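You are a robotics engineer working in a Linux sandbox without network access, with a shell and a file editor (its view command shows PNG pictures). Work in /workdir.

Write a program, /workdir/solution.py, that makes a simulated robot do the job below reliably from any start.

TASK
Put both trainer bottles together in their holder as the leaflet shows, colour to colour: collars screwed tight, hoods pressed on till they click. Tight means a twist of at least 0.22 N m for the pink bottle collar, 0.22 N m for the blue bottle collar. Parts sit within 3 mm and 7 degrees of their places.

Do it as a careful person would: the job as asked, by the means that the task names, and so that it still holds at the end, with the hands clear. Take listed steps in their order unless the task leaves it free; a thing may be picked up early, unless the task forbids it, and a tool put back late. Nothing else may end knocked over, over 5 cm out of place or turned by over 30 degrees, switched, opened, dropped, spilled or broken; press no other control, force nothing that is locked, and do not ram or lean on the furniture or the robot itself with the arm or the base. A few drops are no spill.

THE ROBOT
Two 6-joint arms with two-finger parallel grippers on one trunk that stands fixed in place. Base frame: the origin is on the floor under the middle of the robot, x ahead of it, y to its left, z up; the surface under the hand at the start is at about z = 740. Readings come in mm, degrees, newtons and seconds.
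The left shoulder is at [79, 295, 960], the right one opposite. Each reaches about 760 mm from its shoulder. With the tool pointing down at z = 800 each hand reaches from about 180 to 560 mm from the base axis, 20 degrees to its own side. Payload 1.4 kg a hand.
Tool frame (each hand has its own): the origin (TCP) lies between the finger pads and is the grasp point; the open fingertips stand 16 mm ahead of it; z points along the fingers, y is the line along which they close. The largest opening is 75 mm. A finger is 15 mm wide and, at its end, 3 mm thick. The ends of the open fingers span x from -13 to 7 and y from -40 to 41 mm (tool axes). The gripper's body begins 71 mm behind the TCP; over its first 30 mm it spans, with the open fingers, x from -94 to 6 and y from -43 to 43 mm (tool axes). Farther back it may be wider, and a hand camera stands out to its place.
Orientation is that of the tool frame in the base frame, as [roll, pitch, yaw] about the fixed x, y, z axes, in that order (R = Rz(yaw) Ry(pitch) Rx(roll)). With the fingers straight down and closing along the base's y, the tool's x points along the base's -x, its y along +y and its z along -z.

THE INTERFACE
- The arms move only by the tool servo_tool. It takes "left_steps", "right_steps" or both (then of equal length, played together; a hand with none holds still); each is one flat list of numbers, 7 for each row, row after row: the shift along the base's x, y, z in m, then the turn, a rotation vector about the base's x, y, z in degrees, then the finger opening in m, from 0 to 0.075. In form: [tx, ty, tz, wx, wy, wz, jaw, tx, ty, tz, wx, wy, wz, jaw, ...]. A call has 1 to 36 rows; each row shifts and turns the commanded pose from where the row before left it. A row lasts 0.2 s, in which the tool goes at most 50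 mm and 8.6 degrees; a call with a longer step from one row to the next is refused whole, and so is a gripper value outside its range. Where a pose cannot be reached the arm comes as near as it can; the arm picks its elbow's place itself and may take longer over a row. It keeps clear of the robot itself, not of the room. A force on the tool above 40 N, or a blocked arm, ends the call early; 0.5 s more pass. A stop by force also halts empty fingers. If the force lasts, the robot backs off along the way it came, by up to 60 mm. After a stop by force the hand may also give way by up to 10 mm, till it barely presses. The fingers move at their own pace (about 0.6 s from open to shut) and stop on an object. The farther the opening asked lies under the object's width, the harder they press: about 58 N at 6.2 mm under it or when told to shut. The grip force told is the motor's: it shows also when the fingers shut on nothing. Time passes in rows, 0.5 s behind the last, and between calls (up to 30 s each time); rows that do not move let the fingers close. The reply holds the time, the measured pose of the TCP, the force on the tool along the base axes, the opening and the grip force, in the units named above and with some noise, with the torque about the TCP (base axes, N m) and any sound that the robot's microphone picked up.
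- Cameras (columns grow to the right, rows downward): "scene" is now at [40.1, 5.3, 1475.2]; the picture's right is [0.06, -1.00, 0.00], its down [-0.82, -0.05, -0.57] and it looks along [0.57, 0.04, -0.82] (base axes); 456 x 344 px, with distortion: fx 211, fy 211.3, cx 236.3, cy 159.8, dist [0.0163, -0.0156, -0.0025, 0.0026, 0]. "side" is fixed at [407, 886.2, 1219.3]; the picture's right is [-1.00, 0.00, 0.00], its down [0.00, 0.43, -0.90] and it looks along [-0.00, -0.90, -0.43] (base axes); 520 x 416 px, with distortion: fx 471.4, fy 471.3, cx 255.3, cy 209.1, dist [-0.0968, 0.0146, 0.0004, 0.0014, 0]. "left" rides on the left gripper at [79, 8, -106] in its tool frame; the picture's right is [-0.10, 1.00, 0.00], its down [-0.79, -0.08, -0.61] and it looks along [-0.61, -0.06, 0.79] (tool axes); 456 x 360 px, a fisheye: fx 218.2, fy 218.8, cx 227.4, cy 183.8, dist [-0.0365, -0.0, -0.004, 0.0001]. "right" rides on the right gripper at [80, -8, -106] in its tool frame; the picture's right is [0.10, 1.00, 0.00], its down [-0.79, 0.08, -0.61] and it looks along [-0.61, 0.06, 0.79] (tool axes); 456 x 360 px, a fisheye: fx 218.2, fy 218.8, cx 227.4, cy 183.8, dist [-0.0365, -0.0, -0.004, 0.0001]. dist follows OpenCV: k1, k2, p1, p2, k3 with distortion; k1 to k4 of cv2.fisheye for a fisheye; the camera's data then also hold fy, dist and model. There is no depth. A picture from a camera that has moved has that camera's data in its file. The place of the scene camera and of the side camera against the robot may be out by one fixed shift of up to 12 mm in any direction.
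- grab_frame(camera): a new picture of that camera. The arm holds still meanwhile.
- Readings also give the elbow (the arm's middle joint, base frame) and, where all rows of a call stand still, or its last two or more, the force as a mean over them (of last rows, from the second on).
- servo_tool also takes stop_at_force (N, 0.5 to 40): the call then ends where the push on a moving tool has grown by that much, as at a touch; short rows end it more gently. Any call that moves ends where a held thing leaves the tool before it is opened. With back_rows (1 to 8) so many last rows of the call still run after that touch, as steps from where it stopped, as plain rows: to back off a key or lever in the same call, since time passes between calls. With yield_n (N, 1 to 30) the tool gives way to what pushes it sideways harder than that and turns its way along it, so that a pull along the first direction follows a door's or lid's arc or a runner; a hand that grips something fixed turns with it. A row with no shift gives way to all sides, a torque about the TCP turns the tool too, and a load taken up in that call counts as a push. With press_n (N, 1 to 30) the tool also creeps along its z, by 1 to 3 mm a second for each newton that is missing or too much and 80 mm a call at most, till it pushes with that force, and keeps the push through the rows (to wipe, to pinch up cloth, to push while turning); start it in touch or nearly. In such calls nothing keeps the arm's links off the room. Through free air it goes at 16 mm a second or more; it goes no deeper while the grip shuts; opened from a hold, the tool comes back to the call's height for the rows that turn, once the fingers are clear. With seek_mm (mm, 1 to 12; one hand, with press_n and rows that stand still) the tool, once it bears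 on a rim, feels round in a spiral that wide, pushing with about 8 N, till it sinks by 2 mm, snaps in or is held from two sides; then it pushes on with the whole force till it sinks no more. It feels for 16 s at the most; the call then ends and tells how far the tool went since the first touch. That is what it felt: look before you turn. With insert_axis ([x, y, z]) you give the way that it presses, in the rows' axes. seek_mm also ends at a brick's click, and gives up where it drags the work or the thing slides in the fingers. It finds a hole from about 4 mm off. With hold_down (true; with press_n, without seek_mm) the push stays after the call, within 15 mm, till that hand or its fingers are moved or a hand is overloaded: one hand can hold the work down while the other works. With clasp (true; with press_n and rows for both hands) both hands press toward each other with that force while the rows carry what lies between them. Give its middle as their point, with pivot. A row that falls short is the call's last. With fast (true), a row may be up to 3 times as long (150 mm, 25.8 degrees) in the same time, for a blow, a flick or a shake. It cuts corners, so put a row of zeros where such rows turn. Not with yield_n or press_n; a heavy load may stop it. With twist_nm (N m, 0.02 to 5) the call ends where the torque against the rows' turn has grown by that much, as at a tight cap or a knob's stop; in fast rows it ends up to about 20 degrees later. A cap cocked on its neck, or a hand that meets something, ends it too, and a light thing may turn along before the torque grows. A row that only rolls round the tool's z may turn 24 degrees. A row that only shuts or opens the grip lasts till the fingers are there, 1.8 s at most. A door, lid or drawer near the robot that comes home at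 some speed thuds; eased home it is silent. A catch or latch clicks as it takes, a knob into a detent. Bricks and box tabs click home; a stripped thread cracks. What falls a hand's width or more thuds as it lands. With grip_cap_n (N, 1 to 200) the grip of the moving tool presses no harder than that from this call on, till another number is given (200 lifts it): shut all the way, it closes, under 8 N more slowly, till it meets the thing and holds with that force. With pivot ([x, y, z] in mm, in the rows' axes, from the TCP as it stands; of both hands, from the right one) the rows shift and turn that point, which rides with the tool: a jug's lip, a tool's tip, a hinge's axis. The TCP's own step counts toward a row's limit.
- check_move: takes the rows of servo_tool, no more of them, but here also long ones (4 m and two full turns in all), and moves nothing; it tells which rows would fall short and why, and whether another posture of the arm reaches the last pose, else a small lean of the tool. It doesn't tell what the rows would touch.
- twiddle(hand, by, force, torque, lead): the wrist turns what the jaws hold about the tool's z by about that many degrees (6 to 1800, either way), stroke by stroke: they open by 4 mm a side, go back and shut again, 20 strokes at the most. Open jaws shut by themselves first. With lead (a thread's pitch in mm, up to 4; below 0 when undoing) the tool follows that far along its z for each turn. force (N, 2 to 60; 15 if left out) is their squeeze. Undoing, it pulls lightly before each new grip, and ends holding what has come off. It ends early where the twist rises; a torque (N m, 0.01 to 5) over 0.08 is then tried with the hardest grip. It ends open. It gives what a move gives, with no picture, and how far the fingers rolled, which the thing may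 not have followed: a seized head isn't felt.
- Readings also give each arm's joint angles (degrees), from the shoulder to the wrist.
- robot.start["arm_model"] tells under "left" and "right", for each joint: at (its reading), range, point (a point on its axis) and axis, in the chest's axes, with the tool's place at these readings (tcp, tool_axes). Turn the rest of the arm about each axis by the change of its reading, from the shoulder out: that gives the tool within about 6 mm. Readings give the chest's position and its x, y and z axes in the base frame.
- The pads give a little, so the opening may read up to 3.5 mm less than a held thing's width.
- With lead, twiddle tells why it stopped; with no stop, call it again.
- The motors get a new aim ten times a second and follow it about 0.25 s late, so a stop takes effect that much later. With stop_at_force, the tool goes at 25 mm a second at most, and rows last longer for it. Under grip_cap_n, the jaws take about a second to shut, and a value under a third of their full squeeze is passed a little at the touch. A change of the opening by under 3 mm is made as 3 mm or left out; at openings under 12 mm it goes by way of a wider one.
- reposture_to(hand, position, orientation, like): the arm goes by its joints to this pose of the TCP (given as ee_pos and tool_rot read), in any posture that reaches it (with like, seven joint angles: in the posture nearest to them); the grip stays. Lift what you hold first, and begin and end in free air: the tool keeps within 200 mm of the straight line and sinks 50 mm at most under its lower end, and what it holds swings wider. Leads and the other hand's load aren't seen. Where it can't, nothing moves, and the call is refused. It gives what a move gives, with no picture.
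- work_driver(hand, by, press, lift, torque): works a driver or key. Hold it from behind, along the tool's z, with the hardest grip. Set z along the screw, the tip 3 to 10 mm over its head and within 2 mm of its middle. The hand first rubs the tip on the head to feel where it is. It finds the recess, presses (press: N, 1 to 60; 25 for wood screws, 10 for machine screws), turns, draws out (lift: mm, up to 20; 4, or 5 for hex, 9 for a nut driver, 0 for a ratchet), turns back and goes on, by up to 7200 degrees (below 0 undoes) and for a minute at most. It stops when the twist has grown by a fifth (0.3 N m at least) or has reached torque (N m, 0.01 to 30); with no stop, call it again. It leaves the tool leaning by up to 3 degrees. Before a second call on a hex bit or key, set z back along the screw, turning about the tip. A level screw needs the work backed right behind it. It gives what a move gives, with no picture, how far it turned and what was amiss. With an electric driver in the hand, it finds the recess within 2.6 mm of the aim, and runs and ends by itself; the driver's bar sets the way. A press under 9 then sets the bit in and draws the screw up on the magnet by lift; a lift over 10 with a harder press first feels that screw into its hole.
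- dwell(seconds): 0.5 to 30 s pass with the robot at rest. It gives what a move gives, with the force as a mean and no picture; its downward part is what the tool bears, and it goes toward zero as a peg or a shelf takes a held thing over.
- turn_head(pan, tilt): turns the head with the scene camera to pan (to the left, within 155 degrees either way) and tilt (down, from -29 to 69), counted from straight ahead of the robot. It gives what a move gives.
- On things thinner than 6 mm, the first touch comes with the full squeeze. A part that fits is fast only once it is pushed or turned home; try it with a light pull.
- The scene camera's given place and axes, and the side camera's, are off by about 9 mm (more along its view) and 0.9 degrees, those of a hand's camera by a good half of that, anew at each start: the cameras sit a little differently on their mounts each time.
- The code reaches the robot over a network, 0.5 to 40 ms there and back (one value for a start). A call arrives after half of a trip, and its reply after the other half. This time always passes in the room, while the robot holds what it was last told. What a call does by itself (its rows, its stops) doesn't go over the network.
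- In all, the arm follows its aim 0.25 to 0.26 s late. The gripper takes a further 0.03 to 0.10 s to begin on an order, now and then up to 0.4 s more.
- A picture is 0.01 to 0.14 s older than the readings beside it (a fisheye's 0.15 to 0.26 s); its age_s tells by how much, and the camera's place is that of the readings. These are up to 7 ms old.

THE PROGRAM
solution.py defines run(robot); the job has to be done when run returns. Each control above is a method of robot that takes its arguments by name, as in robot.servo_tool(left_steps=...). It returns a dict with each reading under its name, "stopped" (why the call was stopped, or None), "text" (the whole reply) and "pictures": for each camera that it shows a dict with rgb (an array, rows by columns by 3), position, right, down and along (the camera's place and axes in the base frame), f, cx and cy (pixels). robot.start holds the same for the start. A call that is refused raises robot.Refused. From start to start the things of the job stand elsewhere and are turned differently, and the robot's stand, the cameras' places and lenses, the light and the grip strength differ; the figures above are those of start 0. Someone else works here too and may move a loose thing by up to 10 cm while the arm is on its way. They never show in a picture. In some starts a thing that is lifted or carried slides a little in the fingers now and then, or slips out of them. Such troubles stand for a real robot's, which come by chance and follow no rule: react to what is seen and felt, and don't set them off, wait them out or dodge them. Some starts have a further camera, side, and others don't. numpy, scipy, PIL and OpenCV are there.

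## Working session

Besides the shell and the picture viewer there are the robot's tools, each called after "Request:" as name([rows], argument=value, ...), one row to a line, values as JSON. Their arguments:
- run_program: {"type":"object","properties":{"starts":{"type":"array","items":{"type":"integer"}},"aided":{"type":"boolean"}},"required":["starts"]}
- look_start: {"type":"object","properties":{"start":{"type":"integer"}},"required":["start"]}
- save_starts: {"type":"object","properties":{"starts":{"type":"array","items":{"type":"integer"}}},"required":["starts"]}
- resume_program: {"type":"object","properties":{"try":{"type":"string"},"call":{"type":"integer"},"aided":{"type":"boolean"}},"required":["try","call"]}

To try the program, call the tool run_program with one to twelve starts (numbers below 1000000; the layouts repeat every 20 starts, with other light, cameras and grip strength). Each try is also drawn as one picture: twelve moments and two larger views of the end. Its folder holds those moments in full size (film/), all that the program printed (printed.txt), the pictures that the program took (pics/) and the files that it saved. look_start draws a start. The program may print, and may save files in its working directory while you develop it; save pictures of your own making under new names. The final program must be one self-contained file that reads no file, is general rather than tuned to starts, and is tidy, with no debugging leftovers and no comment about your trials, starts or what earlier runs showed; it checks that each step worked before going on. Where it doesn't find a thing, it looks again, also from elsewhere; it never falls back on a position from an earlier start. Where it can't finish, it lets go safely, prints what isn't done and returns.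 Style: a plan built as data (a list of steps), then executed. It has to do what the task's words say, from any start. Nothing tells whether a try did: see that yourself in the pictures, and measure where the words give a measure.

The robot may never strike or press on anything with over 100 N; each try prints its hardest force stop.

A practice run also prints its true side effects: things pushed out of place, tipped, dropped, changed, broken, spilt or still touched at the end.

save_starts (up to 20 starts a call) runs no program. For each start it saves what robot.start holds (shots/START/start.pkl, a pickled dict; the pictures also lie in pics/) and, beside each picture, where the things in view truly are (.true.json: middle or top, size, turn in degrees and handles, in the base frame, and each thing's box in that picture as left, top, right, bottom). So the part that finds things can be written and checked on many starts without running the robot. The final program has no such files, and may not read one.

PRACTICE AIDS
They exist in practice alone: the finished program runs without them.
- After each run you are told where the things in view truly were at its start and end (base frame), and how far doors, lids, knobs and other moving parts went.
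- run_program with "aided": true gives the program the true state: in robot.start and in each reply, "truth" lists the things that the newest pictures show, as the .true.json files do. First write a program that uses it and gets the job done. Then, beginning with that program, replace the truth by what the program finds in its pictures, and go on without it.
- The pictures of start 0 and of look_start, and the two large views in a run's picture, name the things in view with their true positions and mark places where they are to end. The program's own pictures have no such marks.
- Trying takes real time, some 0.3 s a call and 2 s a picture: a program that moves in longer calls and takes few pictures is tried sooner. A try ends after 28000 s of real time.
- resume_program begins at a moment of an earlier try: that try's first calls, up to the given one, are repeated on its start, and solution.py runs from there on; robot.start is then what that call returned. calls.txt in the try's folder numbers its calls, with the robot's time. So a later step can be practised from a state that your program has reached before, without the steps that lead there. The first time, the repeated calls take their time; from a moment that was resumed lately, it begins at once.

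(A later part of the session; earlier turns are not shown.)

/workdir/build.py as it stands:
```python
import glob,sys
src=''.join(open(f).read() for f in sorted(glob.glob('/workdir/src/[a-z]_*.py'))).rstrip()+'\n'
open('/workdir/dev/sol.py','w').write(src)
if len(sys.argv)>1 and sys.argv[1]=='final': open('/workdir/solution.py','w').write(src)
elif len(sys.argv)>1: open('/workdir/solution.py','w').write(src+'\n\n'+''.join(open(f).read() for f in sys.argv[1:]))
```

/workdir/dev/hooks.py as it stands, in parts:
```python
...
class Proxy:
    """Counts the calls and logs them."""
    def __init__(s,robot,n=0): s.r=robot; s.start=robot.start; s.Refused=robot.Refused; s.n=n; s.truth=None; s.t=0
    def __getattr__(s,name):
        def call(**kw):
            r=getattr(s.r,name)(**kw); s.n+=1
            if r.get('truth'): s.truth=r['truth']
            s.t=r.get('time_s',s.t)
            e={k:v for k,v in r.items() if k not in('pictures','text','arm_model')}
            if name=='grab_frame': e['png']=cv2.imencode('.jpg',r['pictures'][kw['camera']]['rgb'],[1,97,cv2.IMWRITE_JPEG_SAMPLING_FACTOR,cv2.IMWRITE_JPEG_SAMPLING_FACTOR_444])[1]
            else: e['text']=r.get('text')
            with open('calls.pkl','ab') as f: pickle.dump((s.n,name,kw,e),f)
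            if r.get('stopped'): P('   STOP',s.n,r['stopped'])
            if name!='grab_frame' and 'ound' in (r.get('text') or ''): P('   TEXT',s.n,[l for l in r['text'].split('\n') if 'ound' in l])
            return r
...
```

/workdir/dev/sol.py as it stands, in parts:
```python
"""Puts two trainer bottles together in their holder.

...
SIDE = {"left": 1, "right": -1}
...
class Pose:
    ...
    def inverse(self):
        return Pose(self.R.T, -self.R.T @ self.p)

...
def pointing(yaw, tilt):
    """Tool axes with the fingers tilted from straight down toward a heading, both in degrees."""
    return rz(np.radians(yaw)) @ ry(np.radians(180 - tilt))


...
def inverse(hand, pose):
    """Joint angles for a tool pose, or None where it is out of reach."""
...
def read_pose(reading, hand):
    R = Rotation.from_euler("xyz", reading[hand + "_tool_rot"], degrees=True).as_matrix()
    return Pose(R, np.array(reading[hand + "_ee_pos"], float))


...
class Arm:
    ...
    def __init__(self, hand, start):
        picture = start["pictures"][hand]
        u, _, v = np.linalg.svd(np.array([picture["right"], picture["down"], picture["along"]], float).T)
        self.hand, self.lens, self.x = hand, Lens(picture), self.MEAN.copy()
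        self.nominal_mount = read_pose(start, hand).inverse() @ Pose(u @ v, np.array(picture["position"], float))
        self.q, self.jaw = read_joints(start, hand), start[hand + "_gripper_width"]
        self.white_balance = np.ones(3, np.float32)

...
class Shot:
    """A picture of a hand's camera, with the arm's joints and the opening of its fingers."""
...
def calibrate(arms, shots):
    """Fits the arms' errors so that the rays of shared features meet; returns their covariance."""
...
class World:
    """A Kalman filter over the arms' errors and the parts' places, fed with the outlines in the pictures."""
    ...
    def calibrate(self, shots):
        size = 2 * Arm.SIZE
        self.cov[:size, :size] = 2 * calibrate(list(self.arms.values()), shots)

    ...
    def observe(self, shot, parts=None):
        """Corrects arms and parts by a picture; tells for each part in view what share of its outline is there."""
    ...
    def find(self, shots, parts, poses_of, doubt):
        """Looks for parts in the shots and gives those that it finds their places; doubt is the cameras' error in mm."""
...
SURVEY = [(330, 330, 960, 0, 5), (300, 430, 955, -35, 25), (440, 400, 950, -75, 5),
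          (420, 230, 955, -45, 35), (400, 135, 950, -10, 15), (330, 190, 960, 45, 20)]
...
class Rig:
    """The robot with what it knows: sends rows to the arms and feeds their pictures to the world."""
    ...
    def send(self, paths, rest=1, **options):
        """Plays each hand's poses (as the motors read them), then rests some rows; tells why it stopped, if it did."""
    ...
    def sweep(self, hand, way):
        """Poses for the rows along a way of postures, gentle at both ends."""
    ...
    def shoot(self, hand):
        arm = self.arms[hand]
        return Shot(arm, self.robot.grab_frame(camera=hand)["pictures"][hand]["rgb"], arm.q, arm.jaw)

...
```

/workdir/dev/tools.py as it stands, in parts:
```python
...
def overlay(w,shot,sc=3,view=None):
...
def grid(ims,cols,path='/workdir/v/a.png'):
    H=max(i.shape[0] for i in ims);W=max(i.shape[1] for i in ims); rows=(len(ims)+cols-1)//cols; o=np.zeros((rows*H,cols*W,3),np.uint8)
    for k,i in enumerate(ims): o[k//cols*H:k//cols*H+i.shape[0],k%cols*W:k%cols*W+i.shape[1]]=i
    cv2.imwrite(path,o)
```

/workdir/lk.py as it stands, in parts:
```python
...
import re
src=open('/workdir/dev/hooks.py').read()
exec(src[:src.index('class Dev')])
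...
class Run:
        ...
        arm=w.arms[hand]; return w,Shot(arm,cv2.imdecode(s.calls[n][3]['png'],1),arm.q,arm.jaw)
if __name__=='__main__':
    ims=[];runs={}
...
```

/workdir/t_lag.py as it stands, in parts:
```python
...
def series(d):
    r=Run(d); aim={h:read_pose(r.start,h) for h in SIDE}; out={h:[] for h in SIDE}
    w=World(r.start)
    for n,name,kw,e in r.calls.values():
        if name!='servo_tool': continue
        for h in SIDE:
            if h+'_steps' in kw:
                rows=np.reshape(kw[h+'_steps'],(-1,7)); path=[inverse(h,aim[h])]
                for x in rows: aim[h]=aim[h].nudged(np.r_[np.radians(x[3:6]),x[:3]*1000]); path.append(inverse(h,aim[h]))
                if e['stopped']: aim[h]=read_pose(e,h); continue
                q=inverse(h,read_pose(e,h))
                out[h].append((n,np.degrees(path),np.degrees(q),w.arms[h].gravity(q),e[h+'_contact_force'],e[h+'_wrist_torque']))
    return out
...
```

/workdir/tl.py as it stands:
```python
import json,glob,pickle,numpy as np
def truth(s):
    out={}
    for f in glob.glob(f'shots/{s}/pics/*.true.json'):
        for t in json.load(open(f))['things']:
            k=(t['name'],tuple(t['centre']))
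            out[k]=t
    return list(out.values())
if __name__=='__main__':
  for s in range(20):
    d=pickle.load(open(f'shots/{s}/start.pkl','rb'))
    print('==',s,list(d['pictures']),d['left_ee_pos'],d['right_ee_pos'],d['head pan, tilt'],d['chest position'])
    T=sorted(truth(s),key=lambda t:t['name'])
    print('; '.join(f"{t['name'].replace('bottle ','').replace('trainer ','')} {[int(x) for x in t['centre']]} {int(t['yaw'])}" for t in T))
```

```bash
cd /workdir && cat > t_sv.py <<'E'
from lk import *
def survey_shots(r,w):
    shots=[]; last=None
    for n,name,kw,e in r.calls.values():
        if name=='servo_tool': last=e
        elif len(shots)<12:
            h=kw['camera']; shots.append(Shot(w.arms[h],cv2.imdecode(e['png'],1),inverse(h,read_pose(last,h)),last[h+'_gripper_width']))
    return shots
if __name__=='__main__':
    r=Run(sys.argv[1]); w=World(r.start); shots=survey_shots(r,w); w.calibrate(shots)
    o=w.find(shots,list(w.parts.values()),standing,8)
    for s,p,pose,z in o: print('%.2f'%s,p,pose.p,z)
    print([str(p) for p in w.parts.values() if p.place is None])
    grid([np.ascontiguousarray(s.rgb[::-1,::-1,::-1]) for s in shots[::2]],3)
E
python3 t_sv.py runs/006_start2
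```

```text
0.73 pink hood [408.5 313.6 736.1] 744.0
0.42 pink collar [408.8 312.6 739.9] 744.0
0.50 pink collar [410.3 210.2 738.1] 744.0
0.12 pink bottle [385.6 231.3 741.3] 742.0
0.19 pink well [414.  212.9 738.5] 740.0
0.47 pink collar [410.4 210.1 737.4] 744.0
0.15 pink bottle [386.3 230.5 740.5] 742.0
0.22 pink well [414.8 212.1 737.3] 740.0
0.04 pink bottle [482.4   2.4 742. ] 742.0
0.21 pink collar [559.7 295.9 735.9] 744.0
0.14 pink ring [502.4 308.7 803.7] 803.5
0.21 pink bottle [517.  335.6 742.8] 742.0
0.63 pink ring [533.5 332.  793.5] 803.5
0.20 pink well [553.2 304.8 739.2] 740.0
0.41 pink bottle [628.6 234.2 731.1] 742.0
0.82 blue well [507.4  68.2 732. ] 740.0
0.38 blue hood [504.7  71.1 736.6] 744.0
0.10 blue bottle [453.9 119.7 736.1] 742.0
0.63 pink straw [453.9 374.3 733.9] 744.0
0.04 pink teat [200.5 310.1 743.9] 744.0
0.52 pink teat [469.8 259.4 737.8] 744.0
0.53 pink teat [469.8 259.4 737.7] 744.0
0.14 pink bottle [ 473.4 -112.   739. ] 742.0
0.10 pink ring [ 476.  -110.2  803.9] 803.5
0.71 blue hood [ 406.4 -295.4  738.3] 744.0
0.48 blue collar [ 406.5 -294.8  743.6] 744.0
0.08 blue bottle [ 379.8 -293.   740.8] 742.0
0.87 blue collar [ 414.6 -193.6  738.9] 744.0
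0.65 blue hood [ 414.7 -193.2  735.6] 744.0
0.13 blue bottle [ 384.7 -220.9  742. ] 742.0
0.83 blue ring [ 530.5 -323.3  796. ] 803.5
0.59 blue bottle [ 529.9 -323.7  732.1] 742.0
0.18 blue hood [ 577.5 -320.2  744.9] 744.0
0.79 pink straw [ 449.3 -362.6  736.5] 744.0
0.00 pink teat [253.6  77.1 744. ] 744.0
0.02 pink teat [ 497.9 -432.7  744. ] 744.0
0.54 pink teat [ 471.3 -248.4  737.2] 744.0
0.55 pink teat [ 471.4 -248.4  737.2] 744.0
0.12 pink teat [ 507.4 -326.9  744.6] 744.0
0.49 pink collar [410.5 210.6 737.7] 744.0
0.09 pink bottle [366.9 278.6 742. ] 742.0
0.61 blue straw [453.8 374.  734.1] 744.0
0.00 pink bottle [ 447.5 -165.8  742. ] 742.0
0.71 blue hood [ 406.3 -295.3  738.5] 744.0
0.11 pink teat [ 252.3 -309.6  743.9] 744.0
0.31 pink teat [ 469.4 -253.3  735.5] 744.0
0.39 pink teat [ 470.7 -251.6  734.5] 744.0
0.63 pink ring [533.9 332.  793.3] 803.5
0.21 pink well [553.4 304.5 740.3] 740.0
0.46 pink collar [410.9 210.9 737. ] 744.0
0.07 pink bottle [403.2 266.7 743.4] 742.0
0.02 pink bottle [511.3  34.8 742. ] 742.0
0.63 blue straw [453.8 374.1 734.1] 744.0
0.02 pink bottle [ 505.9 -154.5  742. ] 742.0
0.03 pink ring [ 508.1 -146.5  803.5] 803.5
0.73 blue hood [ 406.4 -295.3  738.4] 744.0
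0.64 blue bottle [ 550.  -205.2  736.9] 742.0
0.19 pink teat [ 468.8 -414.4  742. ] 744.0
0.39 pink teat [ 471.2 -251.4  735.1] 744.0
0.53 pink collar [410.3 210.2 738.5] 744.0
0.25 pink bottle [528.9 332.4 732.2] 742.0
0.20 pink collar [579.4 333.9 741.7] 744.0
0.66 pink ring [533.5 331.9 793.8] 803.5
0.42 pink bottle [628.5 234.3 731.2] 742.0
0.44 pink well [533.  -59.  730.5] 740.0
0.25 pink collar [528.  -60.7 740.1] 744.0
0.05 pink bottle [482.   43.2 742.8] 742.0
0.00 pink collar [711.5  76.2 744. ] 744.0
0.00 pink bottle [609.5 -11.7 742. ] 742.0
0.00 blue bottle [745.8 336.2 742. ] 742.0
0.54 pink teat [469.8 259.4 737.7] 744.0
0.28 pink collar [526.9 -61.7 741. ] 744.0
0.52 pink well [531.8 -61.6 732.7] 740.0
0.15 pink bottle [ 476.8 -132.7  744.4] 742.0
0.07 pink bottle [ 611.1 -139.3  742. ] 742.0
0.00 pink bottle [374.8  74.4 742. ] 742.0
0.21 blue bottle [218.6  32.2 740.4] 742.0
0.68 blue bottle [ 549.9 -204.9  736.9] 742.0
0.12 pink teat [ 255.5 -189.7  743.6] 744.0
0.04 pink teat [257.7  80.5 744. ] 744.0
0.47 pink teat [ 471.  -249.8  735.7] 744.0
0.14 pink teat [ 508.3 -326.7  744.3] 744.0
0.53 pink collar [410.3 210.1 738. ] 744.0
0.08 pink bottle [392.6 195.5 742. ] 742.0
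0.12 pink collar [558.9 380.7 743.5] 744.0
0.29 pink bottle [524.2 327.8 736.1] 742.0
0.47 pink ring [528.1 331.5 797.1] 803.5
0.27 pink bottle [522.2 326.3 737.8] 742.0
0.15 pink collar [537.1 308.3 752.3] 744.0
0.67 pink ring [533.3 331.7 794.1] 803.5
0.23 pink collar [536.2 -55.4 735.4] 744.0
0.09 pink bottle [480.   -5.3 741.4] 742.0
0.52 pink well [532.5 -61.1 732.2] 740.0
0.00 pink collar [708.   89.7 744. ] 744.0
0.11 blue bottle [ 545.9 -188.2  742. ] 742.0
0.44 blue straw [454.4 374.8 733.9] 744.0
0.03 pink teat [269.6  22.5 744. ] 744.0
0.40 pink teat [470.5 256.3 732.1] 744.0
0.38 pink collar [410.1 207.6 734.5] 744.0
0.53 pink well [531.8 -61.6 732.8] 740.0
0.23 pink bottle [482.3 -80.8 737.2] 742.0
0.27 pink collar [527.6 -60.9 740.3] 744.0
0.03 pink bottle [387.2 136.6 742. ] 742.0
0.16 pink bottle [ 619.4 -105.2  742.8] 742.0
0.17 pink ring [626.2 -96.3 801.8] 803.5
0.13 blue bottle [ 611.8 -190.   742.3] 742.0
0.06 pink teat [259.4 -73.5 744. ] 744.0
0.12 pink teat [259.1 105.8 744. ] 744.0
0.55 pink teat [ 471.4 -248.5  737. ] 744.0
0.24 pink collar [531.4 -58.6 740.2] 744.0
0.06 pink bottle [467.8 -17.9 741. ] 742.0
0.53 pink well [532.5 -61.  732.2] 740.0
0.54 pink collar [410.3 210.2 738.3] 744.0
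0.06 pink bottle [380.1 188.6 742. ] 742.0
0.00 pink bottle [607.9 -48.2 742. ] 742.0
0.24 pink bottle [520.5 325.2 738.8] 742.0
0.13 pink collar [545.3 313.1 746.8] 744.0
0.48 pink ring [528.5 331.6 796.9] 803.5
0.22 pink bottle [514.9 322.  742.6] 742.0
0.48 pink ring [528.5 331.6 796.9] 803.5
0.53 pink bottle [625.6 235.  732.5] 742.0
0.13 blue straw [442.3 359.2 744.6] 744.0
0.31 pink teat [466.6 254.  736.3] 744.0
0.25 pink collar [528.4 -60.3 740.3] 744.0
0.14 pink bottle [470.8 -71.  739.1] 742.0
0.53 pink well [531.9 -61.5 732.7] 740.0
0.13 pink bottle [606.8 -99.5 743.3] 742.0
0.19 pink ring [623.2 -93.2 803.4] 803.5
0.69 blue bottle [ 550.1 -204.9  736.8] 742.0
0.19 blue bottle [ 610.  -168.5  743.2] 742.0
0.55 pink teat [ 471.3 -248.4  737.3] 744.0
['pink well', 'pink bottle', 'pink collar', 'blue teat']
```

View /workdir/v/a.png

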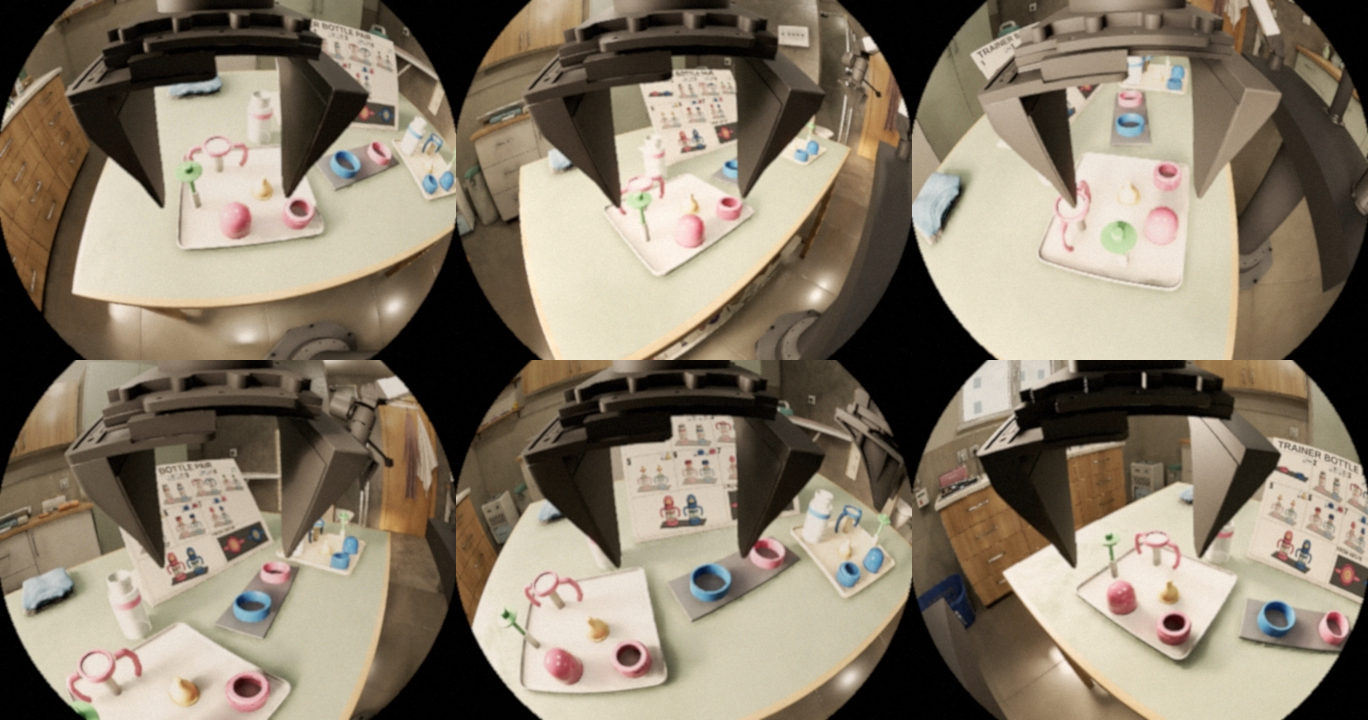

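```bash
cd /workdir && cat runs/006_start2/out.txt | cut -c1-150 | head -20; python3 - <<'E'
from t_sv import *
import tl
print([ (t['name'],t['centre']) for t in tl.truth(2) if 'trainer bottle' in t['name']])
r=Run('runs/006_start2')
for n,name,kw,e in r.calls.values():
    print(n,e.get('time_s'),[(t['centre']) for t in e.get('truth',[]) if 'pink trainer bottle' in t['name']],end=';')
w=World(r.start); shots=survey_shots(r,w); w.calibrate(shots)
w.find(shots,list(w.parts.values()),standing,8)
for s in shots: print({str(p):round(v,2) for p,v in w.observe(s).items()})
print(w.arms['left'].white_balance)
grid([overlay(w,shots[k],2) for k in (0,4,8,9)],2)
E
```

```text
      pink ring [533.8 332.  802.8] lean 0.9 yaw 90 true [545. 335. 777.] [746.0, 809.0] -90.0 0
      pink straw [453.7 375.1 744.1] lean 1.2 yaw 14 true [465. 378. 793.] [744.0, 842.0] -90.0 0
      pink teat [ 471.8 -248.5  743.8] lean 0.4 yaw 11 true [ 488. -245.  764.] [744.0, 784.0] -93.0 0
      pink hood [408.2 313.9 743.9] lean 2.0 yaw 22 true [420. 315. 766.] [744.0, 788.0] -90.0 0
      blue well [506.4  67.4 740.6] lean 1.6 yaw -1 true [520.5  70.6 754. ] [740.0, 768.0] 102.0 0
      blue bottle [ 552.5 -202.8  743.3] lean 1.1 yaw 2 true [ 566. -202.  800.] [744.0, 856.0] -93.0 0
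      blue ring [ 530.7 -324.6  803.3] lean 0.7 yaw 87 true [ 547. -321.  777.] [746.0, 809.0] -93.0 0
      blue straw [ 448.5 -363.4  743.7] lean 0.6 yaw 16 true [ 465. -360.  793.] [744.0, 842.0] -93.0 0
      blue collar [ 415.  -193.7  744.6] lean 0.5 yaw -1 true [ 431. -192.  756.] [744.0, 769.0] -93.0 0
      blue hood [ 406.4 -296.3  743.8] lean 1.5 yaw -28 true [ 423. -294.  766.] [744.0, 788.0] -93.0 0
#### state survey call 18 t=15.8
Traceback (most recent call last):
  File "solution.py", line 1448, in run
    P('=====',c,kind,choose_transfer(s.world,s.world.parts[c,kind])); s.fit(s.world.parts[c,kind]); s.save_state(f'done_{c}_{kind}')
                     ~~~~~~~~~~~~~~~^^^^^^^^^^^^^^^^^^^^^^^^^^^^^^^
  File "solution.py", line 1125, in choose_transfer
    near = "left" if part.pose.p[1] > 0 else "right"
                     ^^^^^^^^^^^
AttributeError: 'NoneType' object has no attribute 'p'

[('pink trainer bottle', [644.0, 238.0, 796.0]), ('blue trainer bottle', [566.0, -202.0, 800.0])]
1 2.1 [[644.0, 238.0, 796.0]];2 None [[644.0, 238.0, 796.0]];3 None [[644.0, 238.0, 796.0]];4 5.1 [[644.0, 238.0, 796.0]];5 None [[644.0, 238.0, 796.0]];6 None [[644.0, 238.0, 796.0]];7 7.6 [[644.0, 238.0, 796.0]];8 None [[644.0, 238.0, 796.0]];9 None [[644.0, 238.0, 796.0]];10 10.3 [[644.0, 238.0, 796.0]];11 None [[644.0, 238.0, 796.0]];12 None [[644.0, 238.0, 796.0]];13 13.1 [[644.0, 238.0, 796.0]];14 None [[644.0, 238.0, 796.0]];15 None [[644.0, 238.0, 796.0]];16 15.8 [[644.0, 238.0, 796.0]];17 None [[644.0, 238.0, 796.0]];18 None [[644.0, 238.0, 796.0]];{'pink ring': np.float64(0.76), 'pink hood': np.float64(0.75), 'blue straw': np.float64(1.0)}
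{'pink straw': np.float64(1.0), 'pink teat': np.float64(0.74), 'blue ring': np.float64(0.98), 'blue collar': np.float64(0.93), 'blue hood': np.float64(0.76)}
{'pink ring': np.float64(0.61), 'pink hood': np.float64(0.68), 'blue straw': np.float64(0.88)}
{'pink straw': np.float64(0.96), 'pink teat': np.float64(0.66), 'blue ring': np.float64(0.94), 'blue collar': np.float64(0.95), 'blue hood': np.float64(0.81)}
{'pink ring': np.float64(0.64), 'pink hood': np.float64(0.68), 'blue straw': np.float64(0.96)}
{'pink straw': np.float64(0.98), 'pink teat': np.float64(0.66), 'blue bottle': np.float64(0.91), 'blue ring': np.float64(0.94), 'blue collar': np.float64(0.77), 'blue hood': np.float64(0.51)}
{'pink ring': np.float64(0.67), 'blue well': np.float64(0.86)}
{'pink straw': np.float64(0.91), 'pink teat': np.float64(0.73), 'blue bottle': np.float64(0.82), 'blue ring': np.float64(0.91), 'blue collar': np.float64(0.94), 'blue hood': np.float64(0.83)}
{'pink ring': np.float64(0.78), 'pink hood': np.float64(0.83), 'blue well': np.float64(0.92), 'blue straw': np.float64(0.35), 'blue collar': np.float64(1.0)}
{'pink straw': np.float64(0.96), 'pink teat': np.float64(0.61), 'blue well': np.float64(0.92), 'blue bottle': np.float64(0.72), 'blue ring': np.float64(0.99), 'blue collar': np.float64(0.93), 'blue hood': np.float64(0.86)}
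{'pink ring': np.float64(0.81), 'pink hood': np.float64(0.88), 'blue well': np.float64(0.91), 'blue straw': np.float64(0.53)}
{'pink straw': np.float64(0.94), 'pink teat': np.float64(0.49), 'blue well': np.float64(0.89), 'blue bottle': np.float64(0.8), 'blue ring': np.float64(0.95), 'blue collar': np.float64(0.93), 'blue hood': np.float64(0.84)}
[1.  1.  1.1]
```

View /workdir/v/a.png

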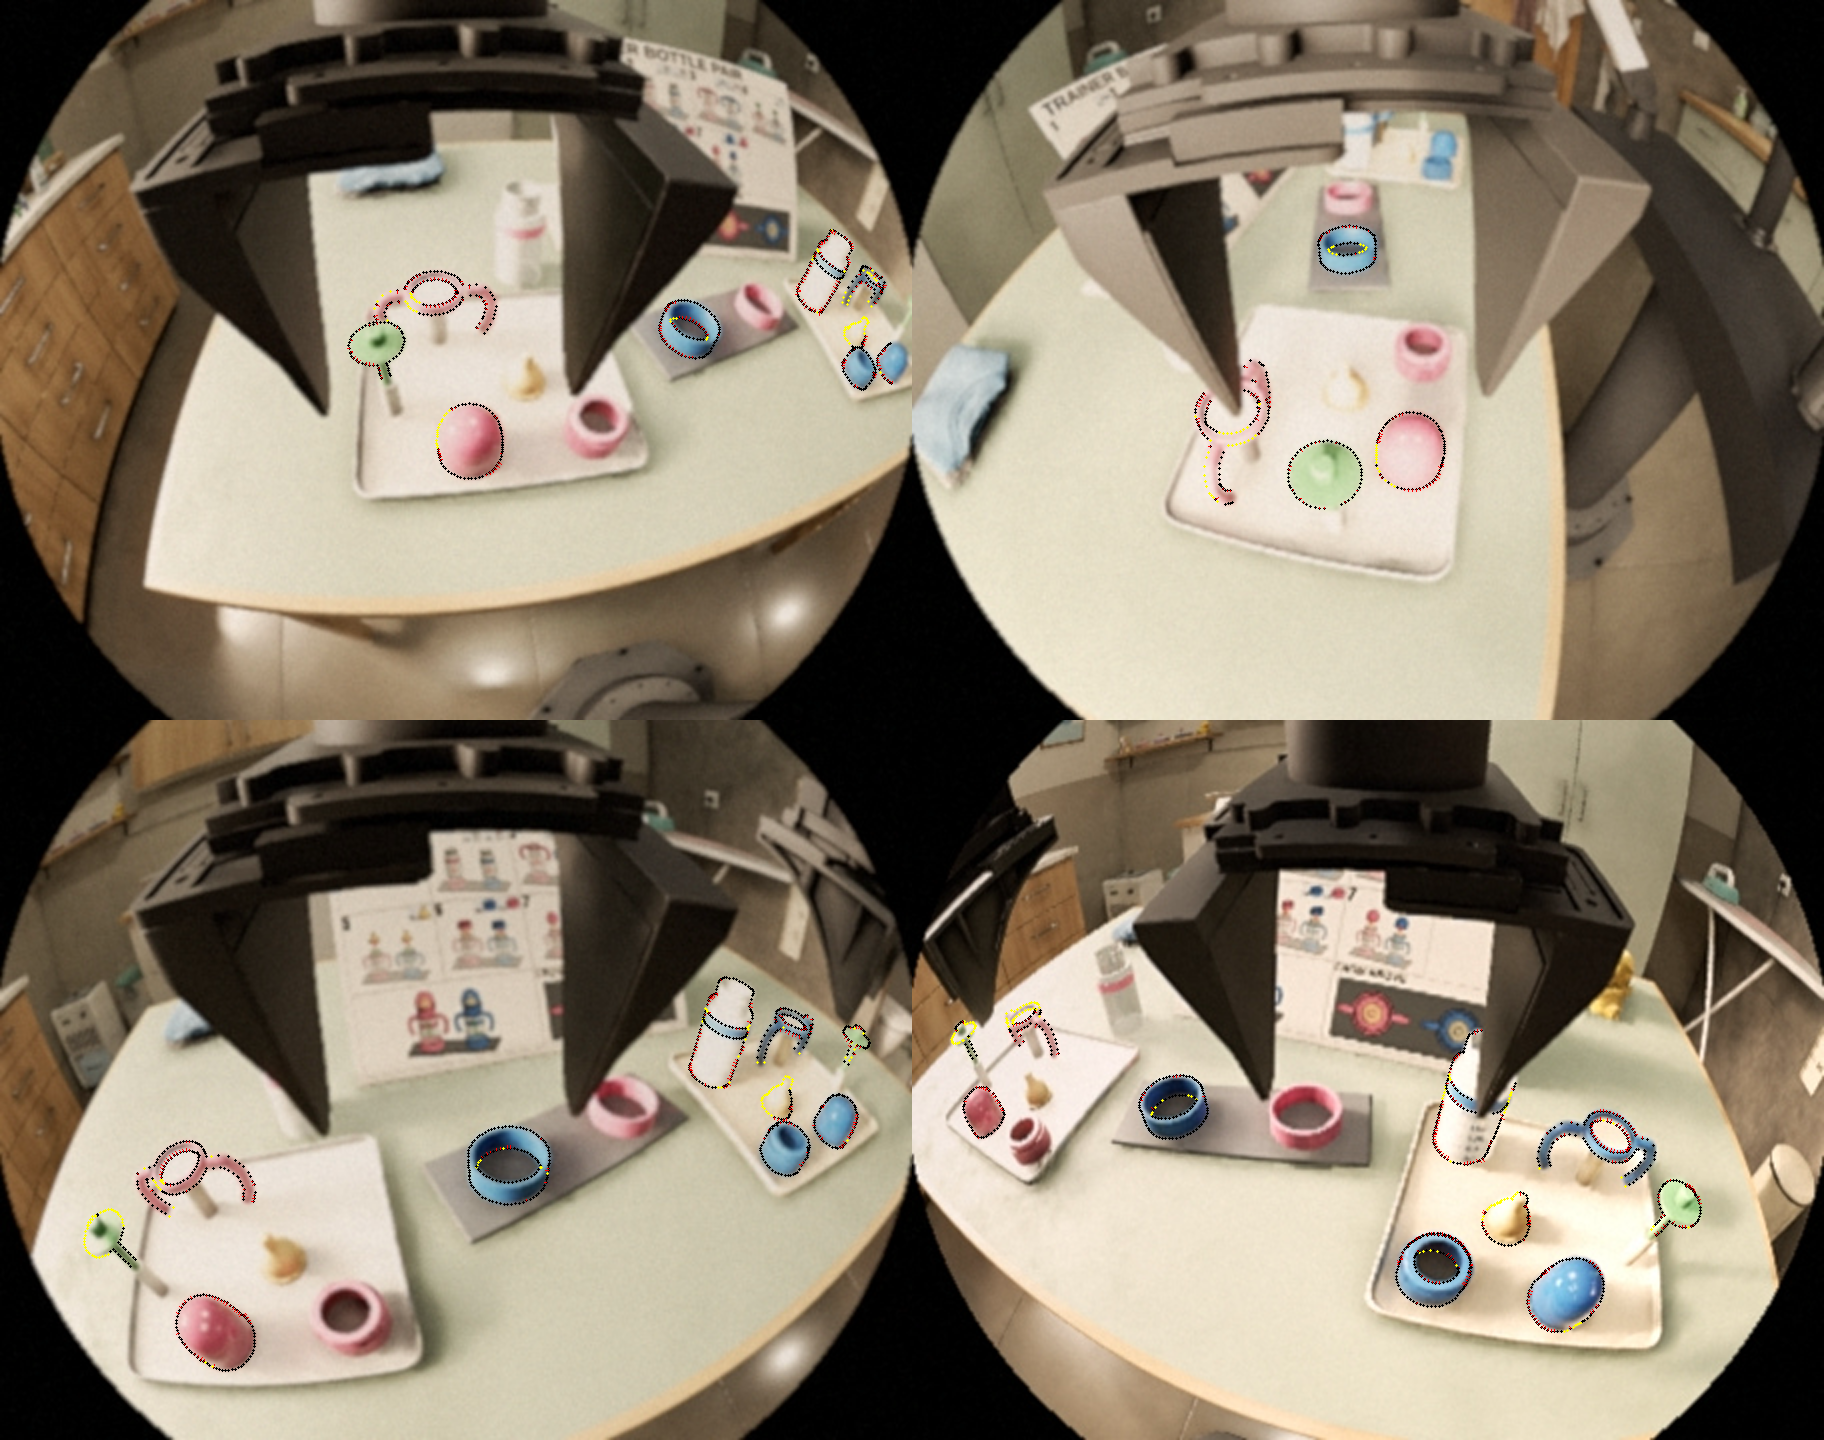

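```bash
cd /workdir && python3 - <<'E'
s=open('dev/hooks.py').read()
s=s.replace("s.n=n; s.truth=None; s.t=0\n","s.n=n; s.truth=None; s.t=0; pickle.dump(robot.start,open('start.pkl','wb'))\n")
s=s.replace("cv2.imencode('.jpg',r['pictures'][kw['camera']]['rgb'],[1,97,cv2.IMWRITE_JPEG_SAMPLING_FACTOR,cv2.IMWRITE_JPEG_SAMPLING_FACTOR_444])[1]","cv2.imencode('.png',r['pictures'][kw['camera']]['rgb'])[1]")
open('dev/hooks.py','w').write(s)
E
cat > dev/x2.py <<'E'
def run(robot):
    s=Rig(Proxy(robot))
    for x, y, z, yaw, tilt in SURVEY:
        goals = {hand: inverse(hand, Pose(pointing(g * yaw, tilt), np.array([x, g * y, z]))) for hand, g in SIDE.items()}
        s.send({hand: s.sweep(hand, [s.arms[hand].q, goal]) for hand, goal in goals.items()})
        [s.shoot(hand) for hand in SIDE]
E
python3 build.py dev/hooks.py dev/x2.py; df -h /workdir | tail -1; du -sh runs
```

```text
/dev/vda        252G  2.4G   79G   3% /
303M	runs
```

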